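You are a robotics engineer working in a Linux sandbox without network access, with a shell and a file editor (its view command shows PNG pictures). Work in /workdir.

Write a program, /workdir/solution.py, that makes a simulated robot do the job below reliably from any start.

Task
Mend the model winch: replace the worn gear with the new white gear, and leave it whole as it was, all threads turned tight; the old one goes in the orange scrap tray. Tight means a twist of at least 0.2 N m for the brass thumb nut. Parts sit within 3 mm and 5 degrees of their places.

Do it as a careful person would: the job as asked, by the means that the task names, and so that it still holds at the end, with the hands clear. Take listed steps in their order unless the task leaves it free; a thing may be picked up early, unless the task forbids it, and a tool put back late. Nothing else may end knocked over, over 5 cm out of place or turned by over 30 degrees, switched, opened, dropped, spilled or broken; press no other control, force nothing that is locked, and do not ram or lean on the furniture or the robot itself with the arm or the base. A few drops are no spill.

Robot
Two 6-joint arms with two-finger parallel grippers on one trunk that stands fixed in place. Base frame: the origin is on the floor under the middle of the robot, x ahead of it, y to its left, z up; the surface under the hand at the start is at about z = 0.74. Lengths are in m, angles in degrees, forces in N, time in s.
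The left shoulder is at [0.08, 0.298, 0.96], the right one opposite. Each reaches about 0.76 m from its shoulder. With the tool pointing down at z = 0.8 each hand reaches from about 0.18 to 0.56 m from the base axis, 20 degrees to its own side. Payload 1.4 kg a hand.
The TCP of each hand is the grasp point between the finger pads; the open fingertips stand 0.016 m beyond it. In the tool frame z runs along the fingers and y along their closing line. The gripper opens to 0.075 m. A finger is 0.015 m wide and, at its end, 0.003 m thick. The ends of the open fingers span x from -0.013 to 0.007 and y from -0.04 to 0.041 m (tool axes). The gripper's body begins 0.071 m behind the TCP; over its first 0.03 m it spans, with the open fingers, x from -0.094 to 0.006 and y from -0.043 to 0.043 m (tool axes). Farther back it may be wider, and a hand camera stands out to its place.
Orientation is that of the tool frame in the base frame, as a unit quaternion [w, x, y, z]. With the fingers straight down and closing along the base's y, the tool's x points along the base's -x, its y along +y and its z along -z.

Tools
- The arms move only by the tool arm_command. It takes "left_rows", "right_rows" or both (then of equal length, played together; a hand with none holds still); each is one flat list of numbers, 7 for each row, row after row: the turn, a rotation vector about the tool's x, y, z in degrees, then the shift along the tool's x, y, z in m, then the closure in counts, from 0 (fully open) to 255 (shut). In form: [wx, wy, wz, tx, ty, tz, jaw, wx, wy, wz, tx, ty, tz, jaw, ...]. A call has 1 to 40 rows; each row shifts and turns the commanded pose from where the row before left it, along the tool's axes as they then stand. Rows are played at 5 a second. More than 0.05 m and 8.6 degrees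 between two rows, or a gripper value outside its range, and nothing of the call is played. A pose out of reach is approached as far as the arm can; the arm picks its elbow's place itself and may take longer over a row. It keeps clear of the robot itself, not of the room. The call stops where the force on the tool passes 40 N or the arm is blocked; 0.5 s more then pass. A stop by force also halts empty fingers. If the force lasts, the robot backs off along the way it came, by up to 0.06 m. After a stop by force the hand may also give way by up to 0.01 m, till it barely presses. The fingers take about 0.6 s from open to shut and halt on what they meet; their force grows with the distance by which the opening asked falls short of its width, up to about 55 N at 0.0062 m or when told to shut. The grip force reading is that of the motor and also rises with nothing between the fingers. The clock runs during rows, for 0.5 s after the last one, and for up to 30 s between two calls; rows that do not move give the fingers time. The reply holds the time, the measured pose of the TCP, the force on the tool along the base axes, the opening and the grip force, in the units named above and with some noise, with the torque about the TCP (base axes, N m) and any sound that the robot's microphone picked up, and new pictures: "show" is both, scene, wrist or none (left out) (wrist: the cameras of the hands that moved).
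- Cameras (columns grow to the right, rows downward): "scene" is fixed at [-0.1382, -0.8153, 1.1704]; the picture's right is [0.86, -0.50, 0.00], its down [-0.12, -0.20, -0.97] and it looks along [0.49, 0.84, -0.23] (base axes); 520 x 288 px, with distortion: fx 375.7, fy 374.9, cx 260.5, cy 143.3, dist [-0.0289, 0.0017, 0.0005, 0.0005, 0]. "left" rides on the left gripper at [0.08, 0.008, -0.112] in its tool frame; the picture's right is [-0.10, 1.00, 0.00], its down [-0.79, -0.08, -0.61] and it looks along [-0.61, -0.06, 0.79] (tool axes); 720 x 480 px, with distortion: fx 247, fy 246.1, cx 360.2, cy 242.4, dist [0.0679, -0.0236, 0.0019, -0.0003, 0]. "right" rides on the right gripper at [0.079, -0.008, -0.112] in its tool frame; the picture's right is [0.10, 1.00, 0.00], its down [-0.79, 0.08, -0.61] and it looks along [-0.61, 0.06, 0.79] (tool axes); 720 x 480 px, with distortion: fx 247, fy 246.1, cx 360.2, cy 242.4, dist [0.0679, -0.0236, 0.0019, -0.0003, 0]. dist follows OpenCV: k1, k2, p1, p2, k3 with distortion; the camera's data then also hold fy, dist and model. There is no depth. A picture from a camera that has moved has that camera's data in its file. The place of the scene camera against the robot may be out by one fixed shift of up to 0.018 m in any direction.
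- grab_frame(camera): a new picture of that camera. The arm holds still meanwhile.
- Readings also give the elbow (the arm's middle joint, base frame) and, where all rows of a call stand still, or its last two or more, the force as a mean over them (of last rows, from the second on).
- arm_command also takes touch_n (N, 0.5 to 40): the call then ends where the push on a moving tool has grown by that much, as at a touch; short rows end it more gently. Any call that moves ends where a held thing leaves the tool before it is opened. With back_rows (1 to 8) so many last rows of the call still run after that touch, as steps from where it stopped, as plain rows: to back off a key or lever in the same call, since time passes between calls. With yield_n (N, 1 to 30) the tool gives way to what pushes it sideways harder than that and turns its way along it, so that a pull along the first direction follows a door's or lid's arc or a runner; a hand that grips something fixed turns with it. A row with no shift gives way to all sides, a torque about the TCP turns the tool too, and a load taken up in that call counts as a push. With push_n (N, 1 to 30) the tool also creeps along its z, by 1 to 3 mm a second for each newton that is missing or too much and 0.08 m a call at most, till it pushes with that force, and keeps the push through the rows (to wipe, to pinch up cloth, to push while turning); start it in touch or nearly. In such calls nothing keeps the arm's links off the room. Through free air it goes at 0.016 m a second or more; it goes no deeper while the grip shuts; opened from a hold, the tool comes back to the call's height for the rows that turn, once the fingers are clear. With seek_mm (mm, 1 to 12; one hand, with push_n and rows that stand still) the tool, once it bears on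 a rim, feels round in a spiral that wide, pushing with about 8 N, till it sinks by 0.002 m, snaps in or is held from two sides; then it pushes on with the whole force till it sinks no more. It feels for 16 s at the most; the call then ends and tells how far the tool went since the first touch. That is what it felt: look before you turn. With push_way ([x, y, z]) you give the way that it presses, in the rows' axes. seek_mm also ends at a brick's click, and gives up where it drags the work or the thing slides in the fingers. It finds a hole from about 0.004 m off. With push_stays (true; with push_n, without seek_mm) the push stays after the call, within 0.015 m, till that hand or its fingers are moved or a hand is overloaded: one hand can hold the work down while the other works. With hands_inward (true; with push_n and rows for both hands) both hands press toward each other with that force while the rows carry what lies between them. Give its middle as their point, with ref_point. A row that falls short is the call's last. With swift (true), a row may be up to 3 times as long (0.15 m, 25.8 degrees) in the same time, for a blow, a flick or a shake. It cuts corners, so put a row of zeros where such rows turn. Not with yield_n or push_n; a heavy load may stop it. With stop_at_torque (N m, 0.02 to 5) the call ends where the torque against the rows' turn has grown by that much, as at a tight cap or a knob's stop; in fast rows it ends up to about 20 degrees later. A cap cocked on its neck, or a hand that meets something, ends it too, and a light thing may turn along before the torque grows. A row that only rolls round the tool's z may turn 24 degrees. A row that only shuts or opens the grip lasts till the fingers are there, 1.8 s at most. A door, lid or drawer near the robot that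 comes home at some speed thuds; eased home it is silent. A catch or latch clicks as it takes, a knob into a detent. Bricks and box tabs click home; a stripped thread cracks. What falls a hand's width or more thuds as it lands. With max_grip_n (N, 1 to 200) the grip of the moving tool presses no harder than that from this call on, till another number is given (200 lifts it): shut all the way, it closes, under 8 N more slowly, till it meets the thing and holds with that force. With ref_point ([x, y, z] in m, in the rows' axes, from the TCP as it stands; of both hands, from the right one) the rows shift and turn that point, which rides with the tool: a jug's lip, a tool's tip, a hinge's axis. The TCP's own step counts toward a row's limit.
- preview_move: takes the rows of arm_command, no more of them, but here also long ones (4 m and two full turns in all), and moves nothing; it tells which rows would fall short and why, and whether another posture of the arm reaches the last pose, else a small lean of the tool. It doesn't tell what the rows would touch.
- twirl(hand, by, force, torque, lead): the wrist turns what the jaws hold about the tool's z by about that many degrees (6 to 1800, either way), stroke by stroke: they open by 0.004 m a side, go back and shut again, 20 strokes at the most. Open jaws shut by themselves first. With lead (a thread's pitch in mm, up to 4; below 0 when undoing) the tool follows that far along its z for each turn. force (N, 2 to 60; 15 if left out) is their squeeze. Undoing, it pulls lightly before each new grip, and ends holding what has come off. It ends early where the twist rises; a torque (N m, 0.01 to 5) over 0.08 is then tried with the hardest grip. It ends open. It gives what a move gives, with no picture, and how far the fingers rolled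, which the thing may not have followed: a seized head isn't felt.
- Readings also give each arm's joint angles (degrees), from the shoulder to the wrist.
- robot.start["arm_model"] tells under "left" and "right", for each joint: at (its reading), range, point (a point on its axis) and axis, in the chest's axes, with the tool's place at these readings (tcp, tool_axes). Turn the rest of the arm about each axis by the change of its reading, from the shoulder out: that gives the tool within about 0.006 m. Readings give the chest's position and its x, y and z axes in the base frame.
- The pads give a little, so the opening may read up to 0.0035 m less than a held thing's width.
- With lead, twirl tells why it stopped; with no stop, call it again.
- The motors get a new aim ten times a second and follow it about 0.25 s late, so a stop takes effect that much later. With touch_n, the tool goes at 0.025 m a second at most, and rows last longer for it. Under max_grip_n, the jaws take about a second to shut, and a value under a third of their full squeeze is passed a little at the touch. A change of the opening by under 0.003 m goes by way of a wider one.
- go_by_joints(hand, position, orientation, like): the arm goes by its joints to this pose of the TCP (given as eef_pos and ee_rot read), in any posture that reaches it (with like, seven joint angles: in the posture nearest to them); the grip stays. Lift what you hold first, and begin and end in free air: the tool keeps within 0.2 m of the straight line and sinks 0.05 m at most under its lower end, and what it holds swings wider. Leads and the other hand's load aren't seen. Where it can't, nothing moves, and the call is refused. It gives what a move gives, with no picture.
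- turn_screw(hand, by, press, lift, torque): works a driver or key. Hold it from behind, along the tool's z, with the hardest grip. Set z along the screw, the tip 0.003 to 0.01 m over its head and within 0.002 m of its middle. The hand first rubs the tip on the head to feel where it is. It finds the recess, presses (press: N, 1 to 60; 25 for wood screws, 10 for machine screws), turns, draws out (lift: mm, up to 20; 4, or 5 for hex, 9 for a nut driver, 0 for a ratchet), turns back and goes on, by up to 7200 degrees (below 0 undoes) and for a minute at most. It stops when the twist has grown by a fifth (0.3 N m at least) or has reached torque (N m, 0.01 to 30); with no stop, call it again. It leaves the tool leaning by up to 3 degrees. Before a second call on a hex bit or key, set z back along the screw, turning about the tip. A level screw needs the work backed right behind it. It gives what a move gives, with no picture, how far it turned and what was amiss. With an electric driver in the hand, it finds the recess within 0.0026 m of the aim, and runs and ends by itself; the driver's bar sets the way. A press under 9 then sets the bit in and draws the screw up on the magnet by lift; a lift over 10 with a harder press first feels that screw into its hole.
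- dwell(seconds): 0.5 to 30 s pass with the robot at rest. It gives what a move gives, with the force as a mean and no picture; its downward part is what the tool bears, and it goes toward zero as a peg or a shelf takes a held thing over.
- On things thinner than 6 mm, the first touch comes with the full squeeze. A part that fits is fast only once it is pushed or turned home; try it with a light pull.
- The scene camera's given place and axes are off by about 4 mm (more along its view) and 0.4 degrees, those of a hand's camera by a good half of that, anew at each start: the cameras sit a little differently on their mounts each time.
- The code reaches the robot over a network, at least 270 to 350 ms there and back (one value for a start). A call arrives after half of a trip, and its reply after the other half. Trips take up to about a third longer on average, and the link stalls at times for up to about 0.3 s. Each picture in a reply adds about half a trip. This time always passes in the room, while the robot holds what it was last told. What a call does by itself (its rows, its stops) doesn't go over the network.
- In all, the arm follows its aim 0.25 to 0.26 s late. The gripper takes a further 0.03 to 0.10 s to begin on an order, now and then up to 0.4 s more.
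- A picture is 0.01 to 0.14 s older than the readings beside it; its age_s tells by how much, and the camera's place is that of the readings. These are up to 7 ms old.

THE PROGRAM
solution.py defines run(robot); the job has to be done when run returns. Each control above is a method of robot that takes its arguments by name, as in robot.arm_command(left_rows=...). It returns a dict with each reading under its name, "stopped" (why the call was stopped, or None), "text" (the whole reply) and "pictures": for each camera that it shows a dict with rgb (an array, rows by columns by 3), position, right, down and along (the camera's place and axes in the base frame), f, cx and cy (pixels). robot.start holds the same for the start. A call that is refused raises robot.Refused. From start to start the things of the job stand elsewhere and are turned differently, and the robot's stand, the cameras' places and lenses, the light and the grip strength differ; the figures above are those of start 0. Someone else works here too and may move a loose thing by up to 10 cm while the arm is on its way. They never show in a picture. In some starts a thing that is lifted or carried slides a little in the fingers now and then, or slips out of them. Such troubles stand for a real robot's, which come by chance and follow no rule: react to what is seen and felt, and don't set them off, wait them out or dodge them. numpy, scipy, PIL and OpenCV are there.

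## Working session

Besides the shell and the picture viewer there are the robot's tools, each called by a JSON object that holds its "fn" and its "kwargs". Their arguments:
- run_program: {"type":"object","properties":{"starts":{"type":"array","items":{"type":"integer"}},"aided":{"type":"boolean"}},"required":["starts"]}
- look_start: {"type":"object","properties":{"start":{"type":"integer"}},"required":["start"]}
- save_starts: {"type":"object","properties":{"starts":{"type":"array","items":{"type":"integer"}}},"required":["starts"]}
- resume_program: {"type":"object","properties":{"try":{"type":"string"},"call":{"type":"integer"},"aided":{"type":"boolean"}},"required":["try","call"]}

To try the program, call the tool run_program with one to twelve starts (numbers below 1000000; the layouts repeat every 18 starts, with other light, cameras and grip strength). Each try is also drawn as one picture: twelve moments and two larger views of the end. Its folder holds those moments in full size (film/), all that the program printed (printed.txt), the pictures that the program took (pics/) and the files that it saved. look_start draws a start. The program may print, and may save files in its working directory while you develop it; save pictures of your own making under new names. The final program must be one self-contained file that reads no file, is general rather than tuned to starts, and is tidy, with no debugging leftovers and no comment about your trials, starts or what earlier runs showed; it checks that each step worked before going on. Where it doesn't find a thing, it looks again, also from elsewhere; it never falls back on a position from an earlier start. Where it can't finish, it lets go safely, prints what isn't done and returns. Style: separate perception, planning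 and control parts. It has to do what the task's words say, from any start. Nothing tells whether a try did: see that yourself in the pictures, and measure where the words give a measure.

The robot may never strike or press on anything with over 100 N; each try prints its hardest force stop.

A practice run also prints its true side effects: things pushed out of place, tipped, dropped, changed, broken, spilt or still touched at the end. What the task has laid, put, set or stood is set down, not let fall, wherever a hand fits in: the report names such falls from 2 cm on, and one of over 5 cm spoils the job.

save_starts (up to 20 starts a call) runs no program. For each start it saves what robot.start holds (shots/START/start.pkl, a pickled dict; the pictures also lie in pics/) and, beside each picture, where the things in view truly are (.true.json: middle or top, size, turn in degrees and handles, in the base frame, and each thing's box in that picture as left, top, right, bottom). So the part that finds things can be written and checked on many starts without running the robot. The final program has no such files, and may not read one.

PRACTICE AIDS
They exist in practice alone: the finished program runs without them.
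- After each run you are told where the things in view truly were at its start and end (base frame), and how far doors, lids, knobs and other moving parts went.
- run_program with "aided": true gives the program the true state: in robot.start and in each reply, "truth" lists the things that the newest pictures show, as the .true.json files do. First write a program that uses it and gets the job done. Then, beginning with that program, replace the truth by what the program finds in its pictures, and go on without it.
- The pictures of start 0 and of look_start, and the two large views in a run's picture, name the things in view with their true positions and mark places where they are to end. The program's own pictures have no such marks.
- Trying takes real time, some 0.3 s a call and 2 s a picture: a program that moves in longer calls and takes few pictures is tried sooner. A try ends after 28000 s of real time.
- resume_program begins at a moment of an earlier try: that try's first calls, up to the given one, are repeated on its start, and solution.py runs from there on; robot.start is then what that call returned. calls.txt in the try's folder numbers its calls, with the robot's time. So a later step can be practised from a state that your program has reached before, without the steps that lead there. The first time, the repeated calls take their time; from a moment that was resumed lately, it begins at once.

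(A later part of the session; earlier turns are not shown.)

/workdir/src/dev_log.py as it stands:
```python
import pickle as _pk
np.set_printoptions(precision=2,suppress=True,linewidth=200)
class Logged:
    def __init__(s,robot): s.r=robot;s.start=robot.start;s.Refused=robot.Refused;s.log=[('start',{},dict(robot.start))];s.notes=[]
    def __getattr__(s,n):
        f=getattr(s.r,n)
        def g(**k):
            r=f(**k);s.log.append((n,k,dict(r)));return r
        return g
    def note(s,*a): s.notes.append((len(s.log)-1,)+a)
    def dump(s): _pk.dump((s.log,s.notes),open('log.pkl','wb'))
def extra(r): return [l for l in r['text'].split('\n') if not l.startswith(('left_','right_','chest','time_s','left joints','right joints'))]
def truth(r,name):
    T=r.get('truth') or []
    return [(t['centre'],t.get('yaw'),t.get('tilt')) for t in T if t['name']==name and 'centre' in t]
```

```bash
cd /workdir; ls; cat mk.sh; wc -l src/*; cat src/a_head.py src/b_picture.py
```

```text
an1.py
an2.py
an3.py
ba0.py
ba1.py
crop.py
fing.py
g0.pkl
g1.pkl
init.pkl
lib0.py
mk.sh
mont.py
o1.txt
pics
poses002.pkl
poses004_start11.pkl
poses004_start8.pkl
runs
shots
solution.py
src
start0
t_col.py
t_init.py
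tr1.py
v
vis0.py
vis1.py
#!/bin/bash
cd /workdir/src; cat [a-g]_*.py ${1:+dev_log.py $@} > ../solution.py
   77 src/a_head.py
  273 src/b_picture.py
   79 src/c_winch.py
   15 src/dev_log.py
  124 src/e_arm.py
   29 src/x1.py
  597 total
"""Replace the worn gear of the model winch with the new white gear.

All places are given in the winch frame: its origin lies on the repair board under
the middle of the housing, y runs along the bearing bar toward the motor, z is up.
Every hand picture is matched to a model of the winch and its board, which tells
where the fingers truly are; the motor readings only bridge the way between pictures.
"""
import cv2
import numpy as np
from scipy.spatial.transform import Rotation

MM = 0.001
HANDS = ("left", "right")

# ======================================================================================
# Poses
# ======================================================================================

X, Y, Z = np.eye(3)
POINTING_DOWN = np.diag([-1.0, 1.0, -1.0])


def unit(v):
    return v / (np.linalg.norm(v, axis=-1, keepdims=True) + 1e-12)


def turn(axis, degrees):
    return Rotation.from_rotvec(np.radians(degrees) * np.asarray(axis, float)).as_matrix()


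def turn_of(matrix):
    """The rotation vector of a rotation matrix, in degrees."""
    return np.degrees(Rotation.from_matrix(matrix).as_rotvec())


def pose(position=(0, 0, 0), rotation=None):
    result = np.eye(4)
    result[:3, 3] = position
    if rotation is not None:
        result[:3, :3] = rotation
    return result


def inverse(p):
    return pose(-p[:3, :3].T @ p[:3, 3], p[:3, :3].T)


def apply(p, points):
    return np.asarray(points, float) @ p[:3, :3].T + p[:3, 3]


def shifted(p, shift):
    return pose(p[:3, 3] + shift, p[:3, :3])


def turned_about(p, point, axis, degrees):
    rotation = turn(axis, degrees)
    return pose(point + rotation @ (p[:3, 3] - point), rotation @ p[:3, :3])


def yaw_of(p):
    return np.degrees(np.arctan2(p[1, 0] - p[0, 1], p[0, 0] + p[1, 1]))


def tilt_of(p):
    return np.degrees(np.arccos(np.clip(p[2, 2], -1, 1)))


def wrapped(degrees, period=360):
    return (degrees + period / 2) % period - period / 2


def read_pose(reply, hand):
    w, x, y, z = reply[hand + "_ee_rot"]
    return pose(reply[hand + "_eef_pos"], Rotation.from_quat([x, y, z, w]).as_matrix())


# ======================================================================================
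# Perception: pictures and edge fitting
# ======================================================================================

# Contrasts: weights on log(r, g, b) whose sum is higher on the inner side of an edge,
# and the range of that sum that counts.
GREEN, NOT_GREEN = (-1, 1, 0, -0.2, 0.45), (1, -1, 0, -0.6, 0.1)
WOOD, PAPER = (1, 0, -1, -0.12, 0.42), (-1, 0, 1, -0.5, 0.1)
BLUE, BROWN = (0, -1, 1, -0.4, 0.8), (0.2, -1, 0.2, -9, 9)
DARK, BRIGHT = (-1 / 3, -1 / 3, -1 / 3, -9, 9), (1 / 3, 1 / 3, 1 / 3, -9, 9)


class Picture:
    """A picture of a hand camera, with its lens and the readings that came with it."""

    def __init__(self, reply, hand):
        shot = reply["pictures"][hand]
        self.rgb = np.asarray(shot["rgb"], np.float32)
        gripper_grey = np.median(self.rgb[-100:-10, 300:420].reshape(-1, 3), 0) + 1
        self.rgb = self.rgb * (gripper_grey.mean() / gripper_grey)
        self.size = np.array(self.rgb.shape[1::-1])
        self.focal = np.array([shot["f"], shot.get("fy", shot["f"])], float)
        self.centre = np.array([shot["cx"], shot["cy"]], float)
        self.dist = np.array(shot.get("dist", np.zeros(5)), float)
        axes = Rotation.from_matrix(np.array([shot["right"], shot["down"], shot["along"]]).T)
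        self.read_camera = pose(shot["position"], axes.as_matrix())
        self.read_tool = read_pose(reply, hand)
        self.gap = reply[hand + "_finger_gap"]
        self.covered = np.zeros(self.rgb.shape[:2], bool)
        self.camera = None

    def project(self, points):
        """Pixels of points that are given in the camera's frame."""
        depth = np.maximum(points[..., 2], 1e-3)
        x, y = points[..., 0] / depth, points[..., 1] / depth
        r2 = np.minimum(x * x + y * y, 3.2)
        k1, k2, p1, p2, k3 = self.dist
        gain = 1 + r2 * (k1 + r2 * (k2 + r2 * k3))
        bent = np.stack([x * gain + 2 * p1 * x * y + p2 * (r2 + 2 * x * x),
                         y * gain + p1 * (r2 + 2 * y * y) + 2 * p2 * x * y], -1)
        return np.clip(bent * self.focal + self.centre, -5000, 5000)

    def pixels(self, points):
        """Pixels of points that are given in the winch frame."""
        return self.project(apply(inverse(self.camera), points))

    def shows(self, pixels, border=4):
        """Which pixels lie in the picture and clear of the gripper."""
        inside = np.all((pixels >= border) & (pixels < self.size - border), -1)
        at = np.clip(np.round(pixels).astype(int), 0, self.size - 1)
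        return inside & ~self.covered[at[..., 1], at[..., 0]]

    def colours(self, pixels):
        at = np.clip(pixels, 0, self.size - 1.001)
        low = at.astype(int)
        u, v = low[..., 0], low[..., 1]
        a, b = (at - low)[..., :1], (at - low)[..., 1:]
        return ((1 - b) * ((1 - a) * self.rgb[v, u] + a * self.rgb[v, u + 1])
                + b * ((1 - a) * self.rgb[v + 1, u] + a * self.rgb[v + 1, u + 1]))

    def find_edges(self, pixels, normals, contrast, reach):
        """Offset along each normal, and strength, of the best edge within reach pixels."""
        half = 4
        steps = np.arange(-reach - 3, reach + 3.01, 0.5)
        colours = self.colours(pixels[:, None] + steps[:, None] * normals[:, None])
        profile = np.clip((np.log(colours + 12) * contrast[:, None, :3]).sum(-1), contrast[:, 3:4], contrast[:, 4:])
        middle = np.arange(half + 2, len(steps) - half - 2)
        response = sum(profile[:, middle - k] - profile[:, middle + k] for k in range(1, half + 1))
        best = np.argmax(response * (1 - 0.3 * (steps[middle] / reach) ** 2), 1)
        row, at = np.arange(len(pixels)), middle[best]
        inner = (colours[row, at - half] + colours[row, at - half - 1]) / 2
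        outer = (colours[row, at + half] + colours[row, at + half + 1]) / 2
        window = colours[row[:, None], at[:, None] + np.arange(-half, half + 1)] - outer[:, None]
        span = inner - outer
        share = np.clip((window * span[:, None]).sum(-1) / ((span ** 2).sum(-1)[:, None] + 1e-6), 0, 1)
        offset = steps[at - half] + 0.5 * (share.sum(1) - (share[:, 0] + share[:, -1]) / 2)
        return offset, response[row, best] / half


class Edges:
    """Sample points on the outlines of a model, each with its direction and contrast."""

    FIELDS = ("point", "along", "outward", "contrast", "least", "rounding", "weight", "fine")

    def __init__(self, **fields):
        self.__dict__.update(fields)

    @classmethod
    def make(cls, point, along, outward, contrast, least, rounding=0.0, weight=1.0, fine=False):
        n = len(point)
        return cls(point=point, along=np.broadcast_to(along, (n, 3)),
                   outward=np.broadcast_to(outward, (n, 3)), contrast=np.broadcast_to(contrast, (n, 5)),
                   least=np.full(n, least), rounding=np.full(n, rounding),
                   weight=np.full(n, weight), fine=np.full(n, fine))

    @classmethod
    def line(cls, start, end, outward, contrast, least, step, **more):
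        start, end = np.asarray(start, float), np.asarray(end, float)
        count = max(2, int(np.linalg.norm(end - start) / step) + 1)
        return cls.make(np.linspace(start, end, count), unit(end - start), outward, contrast, least, **more)

    @classmethod
    def ring(cls, centre, radius, contrast, least, count, **more):
        angle = np.linspace(0, 2 * np.pi, count, endpoint=False)
        outward = np.stack([np.cos(angle), np.sin(angle), 0 * angle], 1)
        return cls.make(centre + radius * outward, np.cross(Z, outward), outward, contrast, least, **more)

    @classmethod
    def join(cls, parts):
        return cls(**{f: np.concatenate([getattr(p, f) for p in parts]) for f in cls.FIELDS})

    def only(self, chosen):
        return Edges(**{f: getattr(self, f)[chosen] for f in self.FIELDS})

    def moved(self, by):
        moved = self.only(slice(None))
        moved.point = apply(by, self.point)
        moved.along, moved.outward = self.along @ by[:3, :3].T, self.outward @ by[:3, :3].T
        return moved

    def seen(self, picture, in_camera):
        """Outline points in the model, their pixels, and outward normals in the picture."""
        side = unit(np.cross(self.along, self.point - inverse(in_camera)[:3, 3]))
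        side *= np.sign((side * self.outward).sum(1))[:, None]
        points = self.point + self.rounding[:, None] * side
        pixels = picture.project(apply(in_camera, points))
        tangent = unit(picture.project(apply(in_camera, points + 1e-4 * self.along)) - pixels)
        normals = np.stack([-tangent[:, 1], tangent[:, 0]], 1)
        beside = picture.project(apply(in_camera, points + 1e-4 * side)) - pixels
        return points, pixels, normals * np.sign((normals * beside).sum(1))[:, None]


class Solid:
    """An upright prism with rounded corners that hides what lies behind it."""

    def __init__(self, centre, half, radius, bottom, top, frame=None):
        self.half, self.radius = np.broadcast_to(half, 2), radius
        self.bottom, self.top = bottom, top
        self.frame = (np.eye(4) if frame is None else frame) @ pose((*centre, 0))

    def moved(self, by):
        return Solid((0, 0), self.half, self.radius, self.bottom, self.top, by @ self.frame)

    def hides(self, points, eye, margin=1.2 * MM):
        into = inverse(self.frame)
        points = apply(into, points)
        ray = apply(into, eye) - points
        rise = np.maximum(ray[:, 2], 1e-6)
        enter = np.clip((self.bottom - margin - points[:, 2]) / rise, 0, 1)
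        leave = np.clip((self.top + margin - points[:, 2]) / rise, 0, 1)
        shares = enter[:, None] + (leave - enter)[:, None] * np.linspace(0, 1, 11)
        beyond = np.abs(points[:, None, :2] + shares[..., None] * ray[:, None, :2]) - self.half
        crossed = (np.linalg.norm(np.maximum(beyond, 0), axis=-1) < self.radius + margin).any(1)
        return crossed & (leave > enter) & (points[:, 2] < self.top - 0.2 * MM)


def in_sight(points, eye, solids):
    clear = np.ones(len(points), bool)
    for solid in solids:
        clear &= ~solid.hides(points, eye)
    return clear


def upright_outline(eye, centre, half, bottom, top, contrast, least, step, inset, rounding=0.0, **more):
    """The four sides (+x, -x, +y, -y) of a box's silhouette as seen from the eye."""
    sides = []
    for outward, along, depth, length in ((X, Y, *half), (-X, Y, *half), (Y, X, *half[::-1]), (-Y, X, *half[::-1])):
        middle = np.array([*centre, 0.0])
        facing = (eye - middle) @ outward > depth
        middle += outward * (depth - rounding) + Z * (bottom + rounding if facing else top - rounding)
        sides.append(Edges.line(middle - along * (length - inset), middle + along * (length - inset),
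                                outward + Z * (-0.5 if facing else 0.5), contrast, least, step,
                                rounding=rounding, **more))
    return sides


class Fit:
    """A model's pose in the camera's frame, and how well the picture bears it out."""

    def __init__(self, in_camera, expected, matched, spread):
        self.in_camera, self.expected, self.matched, self.spread = in_camera, expected, matched, spread
        self.share = matched / max(expected, 1)


def nudged(p, step):
    return p @ pose(step[3:], Rotation.from_rotvec(step[:3]).as_matrix())


def fit_edges(picture, model, guess, doubt, reaches):
    """Move a model from the guess until its edges lie on those of the picture.

    model(eye) gives the edges that can be seen from a place in the model's frame;
    doubt is how far the guess may be out: three turns in degrees, three shifts in m.
    """
    doubt = np.r_[np.radians(doubt[:3]), doubt[3:]]
    step, fit = np.zeros(6), Fit(guess, 0, 0, doubt)
    for reach in reaches:
        current = nudged(guess, step)
        edges = model(inverse(current)[:3, 3])
        edges = edges.only(~edges.fine | (reach <= 3))
        points, pixels, normals = edges.seen(picture, current)
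        shown = picture.shows(pixels)
        edges, points, pixels, normals = edges.only(shown), points[shown], pixels[shown], normals[shown]
        if len(points) < 6:
            return Fit(current, 0, 0, doubt)
        offset, strength = picture.find_edges(pixels, normals, edges.contrast, reach)
        found = pixels + offset[:, None] * normals
        weight = edges.weight * (strength > edges.least) * picture.shows(found)

        def misses(at):
            return ((picture.project(apply(nudged(guess, at), points)) - found) * normals).sum(1)

        slopes = np.stack([misses(step + 1e-6 * e) - misses(step) for e in np.eye(6)], 1) / 1e-6
        base, start = misses(step), step
        for scale in np.geomspace(reach / 2, max(0.4, reach / 6), 5):
            miss = base + slopes @ (step - start)
            trust = weight / (1 + (miss / scale) ** 2) / max(0.7, reach / 4) ** 2
            normal = slopes.T @ (slopes * trust[:, None]) + np.diag(1 / doubt ** 2)
            step = step - np.linalg.solve(normal, slopes.T @ (trust * miss) + step / doubt ** 2)
        matched = int(((np.abs(misses(step)) < 0.9) & (weight > 0)).sum())
        fit = Fit(nudged(guess, step), len(points), matched, np.sqrt(np.diag(np.linalg.inv(normal))))
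    return fit


# ======================================================================================
# Perception: the gripper in its own picture
# ======================================================================================

TIP = 16 * MM
FINGER_LINES = (((7, 2.55, 13), (7, 6.28, -8), (0, 1, 0), 2.3),
                ((7, 8.64, -16), (7, 20.78, -45), (0, 1, 0), 3.4),
                ((-10.42, 0, 10), (-25.9, 0, -12), (-1, -0.3, 0.5), 3.7),
                ((2, 0.06, 16), (-4, 0.06, 16), (0, -1, 0.5), 1.9),
                ((5.94, 0.6, 16), (5.94, 1.6, 16), (0.5, 0, 1), 0.3))
FINGER_HULL = np.array([(7, 0, 16), (7, 3, 16), (-7, 0, 16), (7, 8, -12), (7, 25, -50),
                        (7, 25, -65), (-45, 0, -40)]) * MM


def finger_edges(gap):
    return Edges.join([Edges.line((np.array(a) * MM + Y * gap / 2) * (1, side, 1),
                                  (np.array(b) * MM + Y * gap / 2) * (1, side, 1),
                                  np.array(outward, float) * (1, side, 1), DARK, 0.3, step * MM)
                       for a, b, outward, step in FINGER_LINES for side in (-1, 1)])


def find_mount(picture):
    """The camera's true pose on the tool, from the outline of the open fingers."""
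    tool_in_camera = inverse(picture.read_camera) @ picture.read_tool
    edges = finger_edges(picture.gap)
    _, _, normals = edges.seen(picture, tool_in_camera)
    span = np.arange(-9, 9.1) * MM
    shifts = np.stack(np.meshgrid(span, span, span), -1).reshape(-1, 3)
    pixels = picture.project(apply(tool_in_camera, edges.point + shifts[:, None]))
    light = np.log(picture.rgb.mean(2) + 12)
    outer, inner = (np.clip(np.round(pixels + k * normals).astype(int), 0, picture.size - 1) for k in (1.5, -1.5))
    rise = light[outer[..., 1], outer[..., 0]] - light[inner[..., 1], inner[..., 0]]
    guess = tool_in_camera @ pose(shifts[np.clip(rise, 0, 0.5).sum(1).argmax()])
    fit = fit_edges(picture, lambda eye: edges, guess, [0.01] * 3 + [3 * MM] * 3, (3, 2, 2))
    return inverse(fit.in_camera), fit.share


def cover_gripper(picture, mount):
    """Mark the pixels that show the gripper itself."""
    mask = np.zeros(picture.covered.shape, np.uint8)
    into = inverse(mount)
    for side in (-1, 1):
        corners = picture.project(apply(into, (FINGER_HULL + Y * picture.gap / 2) * (1, side, 1)))
        cv2.fillConvexPoly(mask, cv2.convexHull(np.round(corners).astype(np.int32)), 1)
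    rack = picture.project(apply(into, np.array([(7, -45, -60), (7, 45, -60)]) * MM))
    mask[int(rack[:, 1].min()):] = 1
    picture.covered = cv2.dilate(mask, np.ones((7, 7), np.uint8)) > 0
```

```bash
cd /workdir; cat src/c_winch.py src/e_arm.py src/dev_log.py src/x1.py; ls runs/008_start8 runs/008_start8/film; cat runs/008_start8/printed.txt; cat runs/008_start8/calls.txt
```

```text
# ======================================================================================
# The winch and its board
# ======================================================================================

BOARD_HEIGHT = 0.753
BOARD_CENTRE, BOARD_HALF = np.array([-40, 0]) * MM, np.array([140, 280]) * MM
HOUSING_HALF, HOUSING_TOP = np.array([35.1, 75]) * MM, 22.1 * MM
RAIL_X, RAIL_Y, RAIL_HALF, RAIL_TOP = -115.2 * MM, 45.2 * MM, np.array([22.4, 4.5]) * MM, 5.3 * MM
STUD_Y, AXLE_Y = 62 * MM, 16.5 * MM
SHOULDER_TOP = 66 * MM

HOUSING_SOLID = Solid((0, 0), HOUSING_HALF - 2 * MM, 2 * MM, 0, HOUSING_TOP - 0.5 * MM)
FRAME_SOLIDS = ([Solid((0, 45 * MM), 0, 11 * MM, HOUSING_TOP, 35 * MM)]
                + [Solid((0, s * STUD_Y), 0, 6.5 * MM, HOUSING_TOP, SHOULDER_TOP) for s in (-1, 1)]
                + [Solid((0, s * STUD_Y), 0, 3 * MM, SHOULDER_TOP, 86 * MM) for s in (-1, 1)]
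                + [Solid((0, s * AXLE_Y), 0, 3 * MM, HOUSING_TOP, 72 * MM) for s in (-1, 1)])


def winch_edges(eye, solids):
    """The edges of housing and board that neither the frame nor the given solids hide."""
    rim = upright_outline(eye, (0, 0), HOUSING_HALF, 0, HOUSING_TOP, GREEN, 0.25, 3 * MM, 6 * MM, 2 * MM)
    high = [side for side in rim if side.point[0, 2] > 10 * MM]
    high += [Edges.ring(np.array([a * 28.05, b * 68.25, 22.8]) * MM, 2.5 * MM, NOT_GREEN, 0.15, 10, fine=True)
             for a in (-1, 1) for b in (-1, 1)]
    for start, end, outward in (((-29.1, 37), (-29.1, 53), -X), ((-27, 35), (-8, 35), -Y), ((-27, 55.1), (-8, 55.1), Y)):
        high.append(Edges.line(np.array([*start, 23.2]) * MM, np.array([*end, 23.2]) * MM, outward, BLUE, 0.25, 2.5 * MM))
    low = upright_outline(eye, BOARD_CENTRE, BOARD_HALF, -12 * MM, 0, WOOD, 0.22, 10 * MM, 10 * MM)
    label = upright_outline(eye, (-170.6 * MM, 0), (6.5 * MM, 55.3 * MM), 0, 0, PAPER, 0.15, 6 * MM, 2 * MM, fine=True)
    low += [label[0], label[2], label[3]]
    for side in (-1, 1):
        low += upright_outline(eye, (RAIL_X, side * RAIL_Y), RAIL_HALF, 0, RAIL_TOP, BROWN, 0.08,
                               4 * MM, 2 * MM, weight=0.4, fine=True)
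        low += upright_outline(eye, (-41.9 * MM, side * 53.3 * MM), (6 * MM, 14.65 * MM), 0, 4.4 * MM, BROWN, 0.08,
                               4 * MM, 3 * MM, weight=0.4, fine=True)[1:]
    low = Edges.join(low)
    edges = Edges.join(high + [low.only(in_sight(low.point, eye, [HOUSING_SOLID]))])
    return edges.only(in_sight(edges.point, eye, FRAME_SOLIDS + solids))


def locate_camera(picture, guess, solids, reaches):
    """The camera's pose in the winch frame, refined from a guess; None if the picture disagrees."""
    pivot = guess[:3, 3] + 0.13 * guess[:3, 2]
    about = pose(pivot)
    reach = reaches[0]
    fit = fit_edges(picture, lambda eye: winch_edges(eye + pivot, solids).moved(inverse(about)),
                    inverse(guess) @ about, [0.15 * reach] * 3 + [0.6 * reach * MM] * 3, reaches)
    return about @ inverse(fit.in_camera), fit


def plan_view(picture, camera, height, xs, ys):
    """The picture's colours on a level plane, and where that plane is seen."""
    points = np.stack([*np.meshgrid(xs, ys, indexing="ij"), np.full((len(xs), len(ys)), height)], -1)
    pixels = picture.project(apply(inverse(camera), points))
    return picture.colours(pixels), picture.shows(pixels)


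def board_guesses(picture, camera):
    """Likely poses of the winch frame in the base frame: a green housing on a wooden board."""
    cell = 6 * MM
    xs, ys = np.arange(-0.25, 1.2, cell), np.arange(-0.95, 0.95, cell)
    colours, seen = plan_view(picture, camera, BOARD_HEIGHT, xs, ys)
    logs = np.log(colours + 12)
    wood = seen * np.where(logs[..., 0] - logs[..., 2] > 0.2, 1.0, -1.0)
    green = seen * (logs[..., 1] - np.maximum(logs[..., 0], logs[..., 2]) > 0.2)
    span = np.arange(-58, 59) * cell
    grid = np.stack(np.meshgrid(span, span, indexing="ij"), -1)
    guesses = []
    for yaw in range(0, 360, 6):
        local = grid @ turn(Z, yaw)[:2, :2]
        beyond = (np.abs(local - BOARD_CENTRE) - BOARD_HALF).max(-1)
        housing = (np.abs(local) < HOUSING_HALF + 10 * MM).all(-1)
        board = ((beyond < 0) & ~housing) * 1.0 - ((beyond > 0) & (beyond < 40 * MM))
        score = (cv2.matchTemplate(wood.astype(np.float32), board.astype(np.float32), cv2.TM_CCORR)
                 + 8 * cv2.matchTemplate(green.astype(np.float32), housing.astype(np.float32), cv2.TM_CCORR))
        i, j = np.unravel_index(score.argmax(), score.shape)
        guesses.append((score[i, j], pose((xs[i + 58], ys[j + 58], BOARD_HEIGHT), turn(Z, yaw))))
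    return [p for _, p in sorted(guesses, key=lambda g: -g[0])[:5]]


# ======================================================================================
# Control: one arm
# ======================================================================================

FULL_GAP = 75 * MM


class Trouble(Exception):
    """A step could not be finished."""


class Arm:
    """Moves one hand to true poses in the winch frame, learning its errors from pictures."""

    def __init__(self, robot, hand):
        self.robot, self.hand = robot, hand
        self.reply = robot.start
        self.aim = self.read
        self.jaw = 0
        self.mount = None
        self.sightings = []
        self.heading = np.eye(3)

    @property
    def read(self):
        return read_pose(self.reply, self.hand)

    @property
    def gap(self):
        return self.reply[self.hand + "_finger_gap"]

    @property
    def force(self):
        return np.array(self.reply.get(self.hand + "_mean force", self.reply[self.hand + "_ft_force"]))

    # --- true poses and readings -------------------------------------------------------

    def learn(self, read, true):
        """Remember that this reading went with this true pose."""
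        self.sightings = [s for s in self.sightings if pose_distance(s[1], true) > 30 * MM] + [(read, true)]
        reads, trues = (np.array([s[k][:2, 3] for s in self.sightings]) for k in (0, 1))
        moments = (reads - reads.mean(0)).T @ (trues - trues.mean(0))
        moments += 0.005 * (read[:3, :3] @ true[:3, :3].T)[:2, :2]
        self.heading = turn(Z, yaw_of(moments))

    def nearest_sighting(self, p, column):
        count = len(self.sightings)
        return self.sightings[int(np.argmin([pose_distance(s[column], p) + (30 * MM if k < count - 1 else 0)
                                             for k, s in enumerate(self.sightings)]))]

    def reading_for(self, true):
        read, seen = self.nearest_sighting(true, 1)
        return pose(read[:3, 3] + self.heading @ (true[:3, 3] - seen[:3, 3]),
                    read[:3, :3] @ seen[:3, :3].T @ true[:3, :3])

    def true_for(self, reading):
        read, seen = self.nearest_sighting(reading, 0)
        return pose(seen[:3, 3] + self.heading.T @ (reading[:3, 3] - read[:3, 3]),
                    seen[:3, :3] @ read[:3, :3].T @ reading[:3, :3])

    @property
    def tool(self):
        return self.true_for(self.read)

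    # --- rows --------------------------------------------------------------------------

    def play(self, aims, step=0.03, swing=7.0, rest=0, show=False, **options):
        """Lead the commanded pose through the aims. Tells whether all rows were played."""
        rows, at = [], self.aim
        for aim in aims:
            spin, way = turn_of(at[:3, :3].T @ aim[:3, :3]), aim[:3, 3] - at[:3, 3]
            count = int(max(1, np.ceil(np.linalg.norm(way) / step), np.ceil(np.linalg.norm(spin) / swing)))
            for k in range(count):
                axes = at[:3, :3] @ turn(spin / count, k)
                rows.append([*(spin / count), *(axes.T @ way / count), self.jaw])
            at = aim
        rows += [[0, 0, 0, 0, 0, 0, self.jaw]] * rest
        for first in range(0, len(rows), 40):
            flat = [float(x) for row in rows[first:first + 40] for x in row]
            shown = {"show": "wrist"} if show and first + 40 >= len(rows) else {}
            self.reply = self.robot.arm_command(**{self.hand + "_rows": flat}, **shown, **options)
            if self.reply["stopped"] or "out of reach" in self.reply["text"]:
                self.aim = self.read
                return False
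        self.aim = at
        return True

    def move(self, *targets, **how):
        return self.play([self.reading_for(t) for t in targets], **how)

    def nudge(self, shift, **how):
        return self.play([shifted(self.aim, self.heading @ shift)], **how)

    def set_gap(self, gap, **options):
        self.jaw = float(np.clip(255 * (1 - gap / FULL_GAP), 0, 255))
        self.play([], rest=3, **options)

    # --- pictures ----------------------------------------------------------------------

    def picture(self):
        if self.hand not in self.reply.get("pictures", {}):
            self.reply = {**self.reply, **self.robot.grab_frame(camera=self.hand)}
        picture = Picture(self.reply, self.hand)
        if self.mount is not None:
            cover_gripper(picture, self.mount)
        return picture

    def look(self, solids):
        """Take a picture and find the true pose in it; its camera is None where that fails."""
        picture = self.picture()
        guess = self.tool @ self.mount
        for reaches in ((5, 3, 2, 2), (14, 9, 5, 3, 2, 2), (28, 20, 14, 9, 5, 3, 2, 2)):
            camera, fit = locate_camera(picture, guess, solids, reaches)
            if fit.share > 0.6 and fit.matched > 50:
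                picture.camera, picture.fit = camera, fit
                self.learn(self.read, camera @ inverse(self.mount))
                break
        return picture


def pose_distance(a, b):
    return np.linalg.norm(a[:3, 3] - b[:3, 3]) + 1 * MM * np.linalg.norm(turn_of(a[:3, :3].T @ b[:3, :3]))


import pickle as _pk
np.set_printoptions(precision=2,suppress=True,linewidth=200)
class Logged:
    def __init__(s,robot): s.r=robot;s.start=robot.start;s.Refused=robot.Refused;s.log=[('start',{},dict(robot.start))];s.notes=[]
    def __getattr__(s,n):
        f=getattr(s.r,n)
        def g(**k):
            r=f(**k);s.log.append((n,k,dict(r)));return r
        return g
    def note(s,*a): s.notes.append((len(s.log)-1,)+a)
    def dump(s): _pk.dump((s.log,s.notes),open('log.pkl','wb'))
def extra(r): return [l for l in r['text'].split('\n') if not l.startswith(('left_','right_','chest','time_s','left joints','right joints'))]
def truth(r,name):
    T=r.get('truth') or []
    return [(t['centre'],t.get('yaw'),t.get('tilt')) for t in T if t['name']==name and 'centre' in t]
SOL=[Solid((0,.0165),0,.021,.024,.036),Solid((0,.0165),0,.011,.024,.048),Solid((0,-.0165),0,.024,.034,.048),Solid((0,-.0165),0,.016,.03,.065),Solid((0,0),(.014,.074),0.0001,.066,.074)]+[Solid((0,b*.062),0,.013,.074,.088) for b in (-1,1)]
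def tp(x,y,z,yaw=0): return pose(np.array([x,y,z])*MM,turn(Z,yaw)@POINTING_DOWN)
def boot(robot):
    a=Arm(robot,'left');p=a.picture();a.mount,_=find_mount(p);cover_gripper(p,a.mount);cam=a.read@a.mount
    c,f=max((locate_camera(p,inverse(g)@cam,SOL,(30,24,16,10,6,3,2,2)) for g in board_guesses(p,cam)),key=lambda x:x[1].matched)
    a.learn(a.read,c@inverse(a.mount))
    b=Arm(robot,'right');b.play([pose((0.2,-0.4,1.0),POINTING_DOWN)])
    return a
def align(a,T,sol,tol=.0006,n=6):
    a.move(T,rest=1,show=True)
    for i in range(n):
        p=a.look(sol);t=a.tool;e=T[:3,3]-t[:3,3];er=turn_of(T[:3,:3]@t[:3,:3].T)
        a.robot.note('look',t,a.mount,p.camera is not None)
        if (np.hypot(*e[:2])<tol and abs(e[2])<.0015) or i==n-1: break
        a.play([pose(a.aim[:3,3]+a.heading@e*.8,turn(a.heading@er,.7)@a.aim[:3,:3])],rest=1,show=True)
    print('align',i,e*1e3,er,p.camera is not None and round(p.fit.share,2))
def run(robot):
    robot=Logged(robot)
    try:
        a=boot(robot)
        align(a,tp(-20,30,140),SOL,.01,2)
        a.set_gap(.042)
        align(a,tp(0,62,112),SOL)
        align(a,tp(0,62,92.5),SOL)
        for k in range(4):
            a.reply=robot.twirl(hand='left',by=-360,force=25,lead=-1.5)
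            print(a.reply['time_s'],extra(a.reply),a.tool[:3,3]*1e3,yaw_of(a.tool@pose(rotation=POINTING_DOWN)),a.gap)
            a.look(SOL);robot.note('look',a.tool,a.mount,True);print('   ',a.tool[:3,3]*1e3,truth(a.reply,'brass thumb nut'))
    finally: robot.dump()
runs/008_start8:
calls.txt
film
film.png
log.pkl
pics
printed.txt
solution.py

runs/008_start8/film:
00_0s.png
01_0s.png
02_6s.png
03_6s.png
04_12s.png
05_12s.png
06_67s.png
07_67s.png
08_73s.png
09_73s.png
10_77s.png
11_77s.png
align 0 [-1.98 -1.86 -0.52] [0.06 0.49 0.02] 0.94
align 3 [0.36 0.06 0.11] [-0.06  0.01  0.03] 0.98
align 1 [-0.3  -0.15 -0.72] [0.02 0.19 0.03] 0.96
67.1 ['fingers rolled: -60.0', 'strokes: 1', 'stopped: the grip shut on nothing'] [18.15 79.09 83.52] 45.04404364931001 0.0
    [18.57 81.07 84.57] [([0.429, 0.146, 0.834], -62.0, 0), ([0.43, 0.022, 0.834], -90.0, 0)]
70.1 ['fingers rolled: 0.0', 'strokes: 0', 'stopped: the jaws are shut, and hold nothing'] [18.67 81.07 84.57] 45.19143371069412 0.0
    [18.5  81.   84.68] [([0.429, 0.146, 0.834], -62.0, 0), ([0.43, 0.022, 0.834], -90.0, 0)]
73.1 ['fingers rolled: 0.0', 'strokes: 0', 'stopped: the jaws are shut, and hold nothing'] [18.5  81.   84.68] 45.16874644973911 0.0
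    [18.53 80.95 84.72] [([0.429, 0.146, 0.834], -62.0, 0), ([0.43, 0.022, 0.834], -90.0, 0)]
76.0 ['fingers rolled: 0.0', 'strokes: 0', 'stopped: the jaws are shut, and hold nothing'] [18.63 80.95 84.72] 45.15980669352253 0.0
    [18.58 80.88 84.76] [([0.429, 0.146, 0.834], -62.0, 0), ([0.43, 0.022, 0.834], -90.0, 0)]
1 3.8 s arm_command
2 6.0 s arm_command
3 7.9 s arm_command
4 9.4 s arm_command
5 11.0 s arm_command
6 12.5 s arm_command
7 14.0 s arm_command
8 15.5 s arm_command
9 17.0 s arm_command
10 67.1 s twirl
11 67.4 s grab_frame
12 70.1 s twirl
13 70.4 s grab_frame
14 73.1 s twirl
15 73.4 s grab_frame
16 76.0 s twirl
17 76.4 s grab_frame
```

View /workdir/runs/008_start8/film.png

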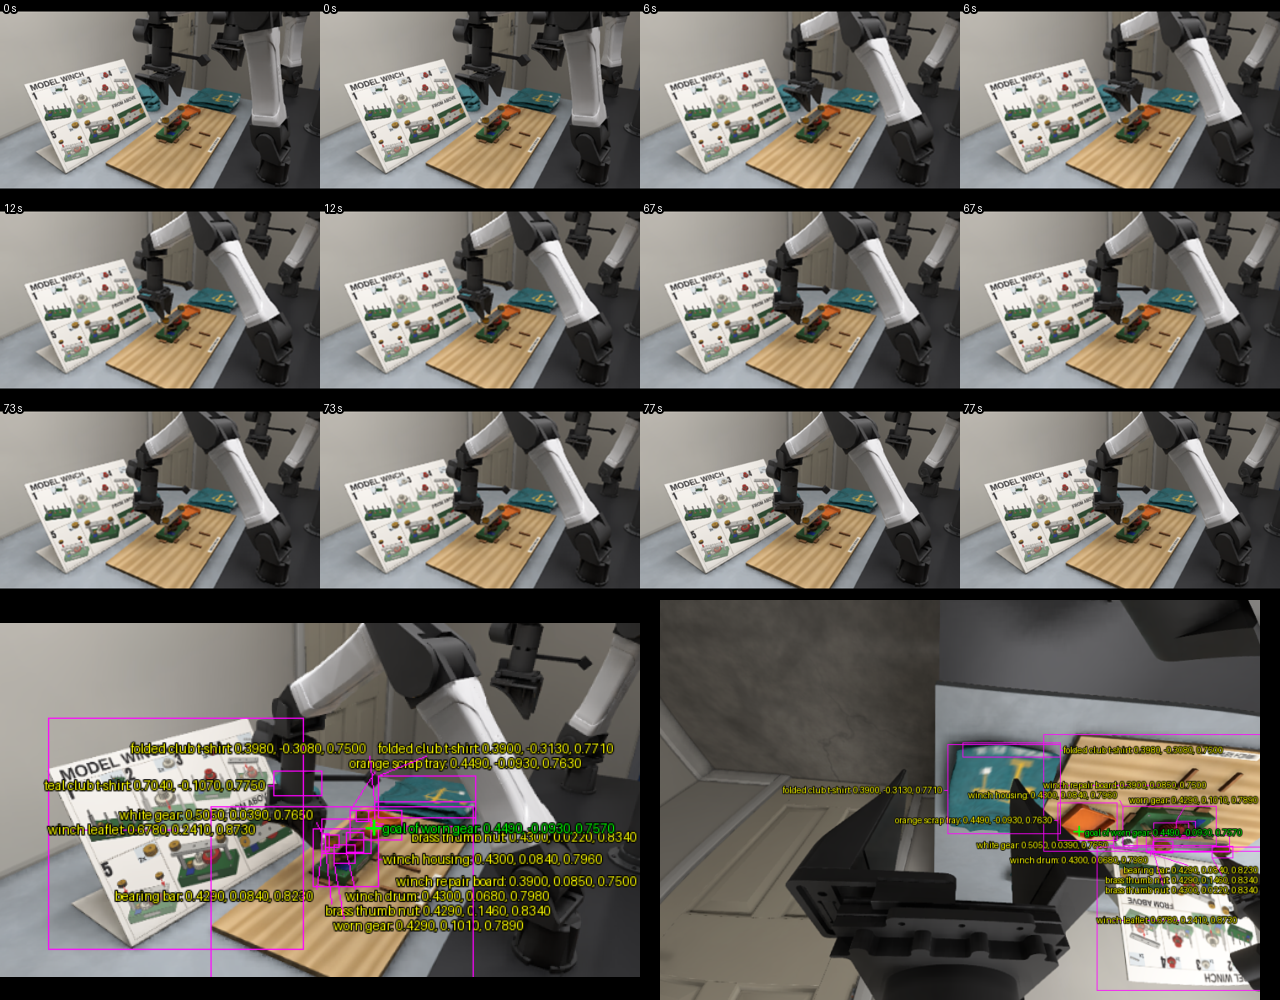

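```bash
cd /workdir; ls runs/008_start8/pics; cat mont.py crop.py lib0.py; python -c "
import pickle
log,notes=pickle.load(open('runs/008_start8/log.pkl','rb'))
print(log[9][2]['text']);print(log[10][2]['text'])
"
```

```text
000_left.json
000_left.png
000_right.json
000_right.png
000_scene.json
000_scene.png
002_left.json
002_left.png
005_left.json
005_left.png
006_left.json
006_left.png
007_left.json
007_left.png
009_left.json
009_left.png
010_left.json
010_left.png
011_left.json
011_left.png
014_left.json
014_left.png
016_left.json
016_left.png
019_left.json
019_left.png
021_left.json
021_left.png
import sys,cv2,numpy as np
def montage(ims,cols,scale=1.0):
    ims=[cv2.resize(i,None,fx=scale,fy=scale,interpolation=cv2.INTER_AREA if scale<1 else cv2.INTER_CUBIC) for i in ims]
    h=max(i.shape[0] for i in ims);w=max(i.shape[1] for i in ims)
    rows=(len(ims)+cols-1)//cols
    M=np.zeros((rows*h,cols*w,3),np.uint8)
    for k,i in enumerate(ims):
        M[k//cols*h:k//cols*h+i.shape[0],k%cols*w:k%cols*w+i.shape[1]]=i
    return M
if __name__=='__main__':
    out,cols,scale=sys.argv[1],int(sys.argv[2]),float(sys.argv[3])
    cv2.imwrite(out,montage([cv2.imread(f) for f in sys.argv[4:]],cols,scale))
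import sys,cv2
out=sys.argv[1];x0,y0,x1,y1=map(int,sys.argv[2:6]);s=float(sys.argv[6]);cols=int(sys.argv[7])
from mont import montage
cv2.imwrite(out,montage([cv2.imread(f)[y0:y1,x0:x1][::-1,::-1] for f in sys.argv[8:]],cols,s))
import numpy as np, pickle, time
from scipy.spatial.transform import Rotation as Rot
np.set_printoptions(precision=4,suppress=True,linewidth=160)
def q2R(q): return Rot.from_quat([q[1],q[2],q[3],q[0]]).as_matrix()
def R2q(R):
    x,y,z,w=Rot.from_matrix(R).as_quat(); return [float(w),float(x),float(y),float(z)]
DOWN=np.diag([-1.,1.,-1.])
def Rz(a): return Rot.from_euler('z',a,degrees=True).as_matrix()
def Ry(a): return Rot.from_euler('y',a,degrees=True).as_matrix()
def Rx(a): return Rot.from_euler('x',a,degrees=True).as_matrix()
LOG=[]
def keep(tag,r):
    d={k:v for k,v in r.items()}
    LOG.append((tag,d))
def dump():
    pickle.dump(LOG,open('log.pkl','wb'))
def rows_between(p0,R0,p1,R1,jaw,step=0.03,ang=7):
    rv=Rot.from_matrix(R0.T@R1).as_rotvec()
    n=int(max(1,np.ceil(np.linalg.norm(p1-p0)/step),np.ceil(np.degrees(np.linalg.norm(rv))/ang)))
    rows=[];R=R0
    for i in range(n):
        rows+= [*np.degrees(rv/n),*(R.T@((p1-p0)/n)),jaw]
        R=R@Rot.from_rotvec(rv/n).as_matrix()
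    return [float(x) for x in rows]
class Kin:
    IDX=[0,1,3,4,5,6]
    def __init__(s,m,chest=(0,0,0.96)):
        s.at=np.radians(np.array(m['at'])[s.IDX]); s.rng=np.radians(np.array(m['range'])[s.IDX])
        s.pt=np.array(m['point'])[s.IDX]+chest; ax=np.array(m['axis'])[s.IDX]; s.ax=ax/np.linalg.norm(ax,axis=1)[:,None]
        s.tcp=np.array(m['tcp'])+chest; s.R=Rot.from_matrix(np.array(m['tool_axes']).T).as_matrix()
    def fk(s,q,jac=False):
        R=np.eye(3);t=np.zeros(3);A=[];P=[]
        for i in range(6):
            A.append(R@s.ax[i]);P.append(R@s.pt[i]+t)
            Ri=Rot.from_rotvec(s.ax[i]*(q[i]-s.at[i])).as_matrix()
            t=t+R@(s.pt[i]-Ri@s.pt[i]);R=R@Ri
        p=R@s.tcp+t
        if not jac: return p,R@s.R
        A=np.array(A);P=np.array(P)
        return p,R@s.R,np.vstack([np.cross(A,p-P).T,A.T])
    def ik(s,p,R,q):
        q=np.array(q,float)
        for i in range(60):
            p0,R0,J=s.fk(q,True)
            e=np.r_[p-p0,Rot.from_matrix(R@R0.T).as_rotvec()]
            if np.abs(e).max()<1e-7:break
            dq=np.linalg.solve(J.T@J+1e-6*np.eye(6),J.T@e)
            q+=dq*min(1,0.3/np.abs(dq).max())
        return q
time_s: 17.0
left_eef_pos: [0.431, 0.1484, 0.8463]
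left_ee_rot: [-0.019, -0.008, 1.0, -0.006]
left_ft_force: [-0.5, 0.6, 0.0]
left_ft_torque: [-0.01, 0.0, 0.01]
left_finger_gap: 0.0419
left_grip_force: 0.0
left_joint angles: [19.5, 44.5, 0.0, 73.9, 63.4, 88.6, 20.3]
left_elbow: [0.2546, 0.2322, 1.1485]
right_eef_pos: [0.1966, -0.3992, 1.002]
right_ee_rot: [-0.003, 0.001, 1.0, -0.003]
right_ft_force: [-0.3, 0.4, 0.1]
right_ft_torque: [0.01, 0.07, 0.01]
right_finger_gap: 0.0753
right_grip_force: 0.1
right_joint angles: [-28.4, -14.1, 0.0, 111.9, 82.3, 90.5, -28.3]
right_elbow: [0.0178, -0.2783, 1.2159]
left joints allow a turn about the tool's z of: [140.0, -100.0]
chest position: [0.0, -0.0001, 0.96]
chest axes: [[1.0, 0.0, 0.0], [0.0, 1.0, 0.0], [0.0, 0.0, 1.0]]
time_s: 67.1
left_eef_pos: [0.4487, 0.1655, 0.8366]
left_ee_rot: [0.018, -0.39, 0.92, 0.016]
left_ft_force: [-0.1, 0.3, -0.5]
left_mean force: [-0.25, -0.08, -0.16]
left_ft_torque: [0.0, 0.01, -0.02]
left_finger_gap: 0.0
left_grip_force: 31.0
left_joint angles: [14.8, 40.4, 0.0, 82.4, 56.7, 92.7, 60.8]
left_elbow: [0.2451, 0.25, 1.1623]
right_eef_pos: [0.1968, -0.3993, 1.0021]
right_ee_rot: [-0.003, 0.001, 1.0, -0.004]
right_ft_force: [0.3, -0.1, 0.3]
right_mean force: [0.28, -0.02, -0.01]
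right_ft_torque: [0.0, 0.02, 0.0]
right_finger_gap: 0.0753
right_grip_force: 0.0
right_joint angles: [-28.4, -14.0, 0.0, 111.9, 82.2, 90.5, -28.3]
right_elbow: [0.0178, -0.2783, 1.2159]
chest position: [0.0, -0.0001, 0.96]
chest axes: [[1.0, 0.0, 0.0], [0.0, 1.0, 0.0], [0.0, 0.0, 1.0]]
fingers rolled: -60.0
strokes: 1
stopped: the grip shut on nothing
```

```bash
cd /workdir; python crop.py v/a.png 200 130 520 400 2 2 runs/008_start8/pics/011_left.png runs/008_start8/pics/014_left.png
```

```text
(no output)
```

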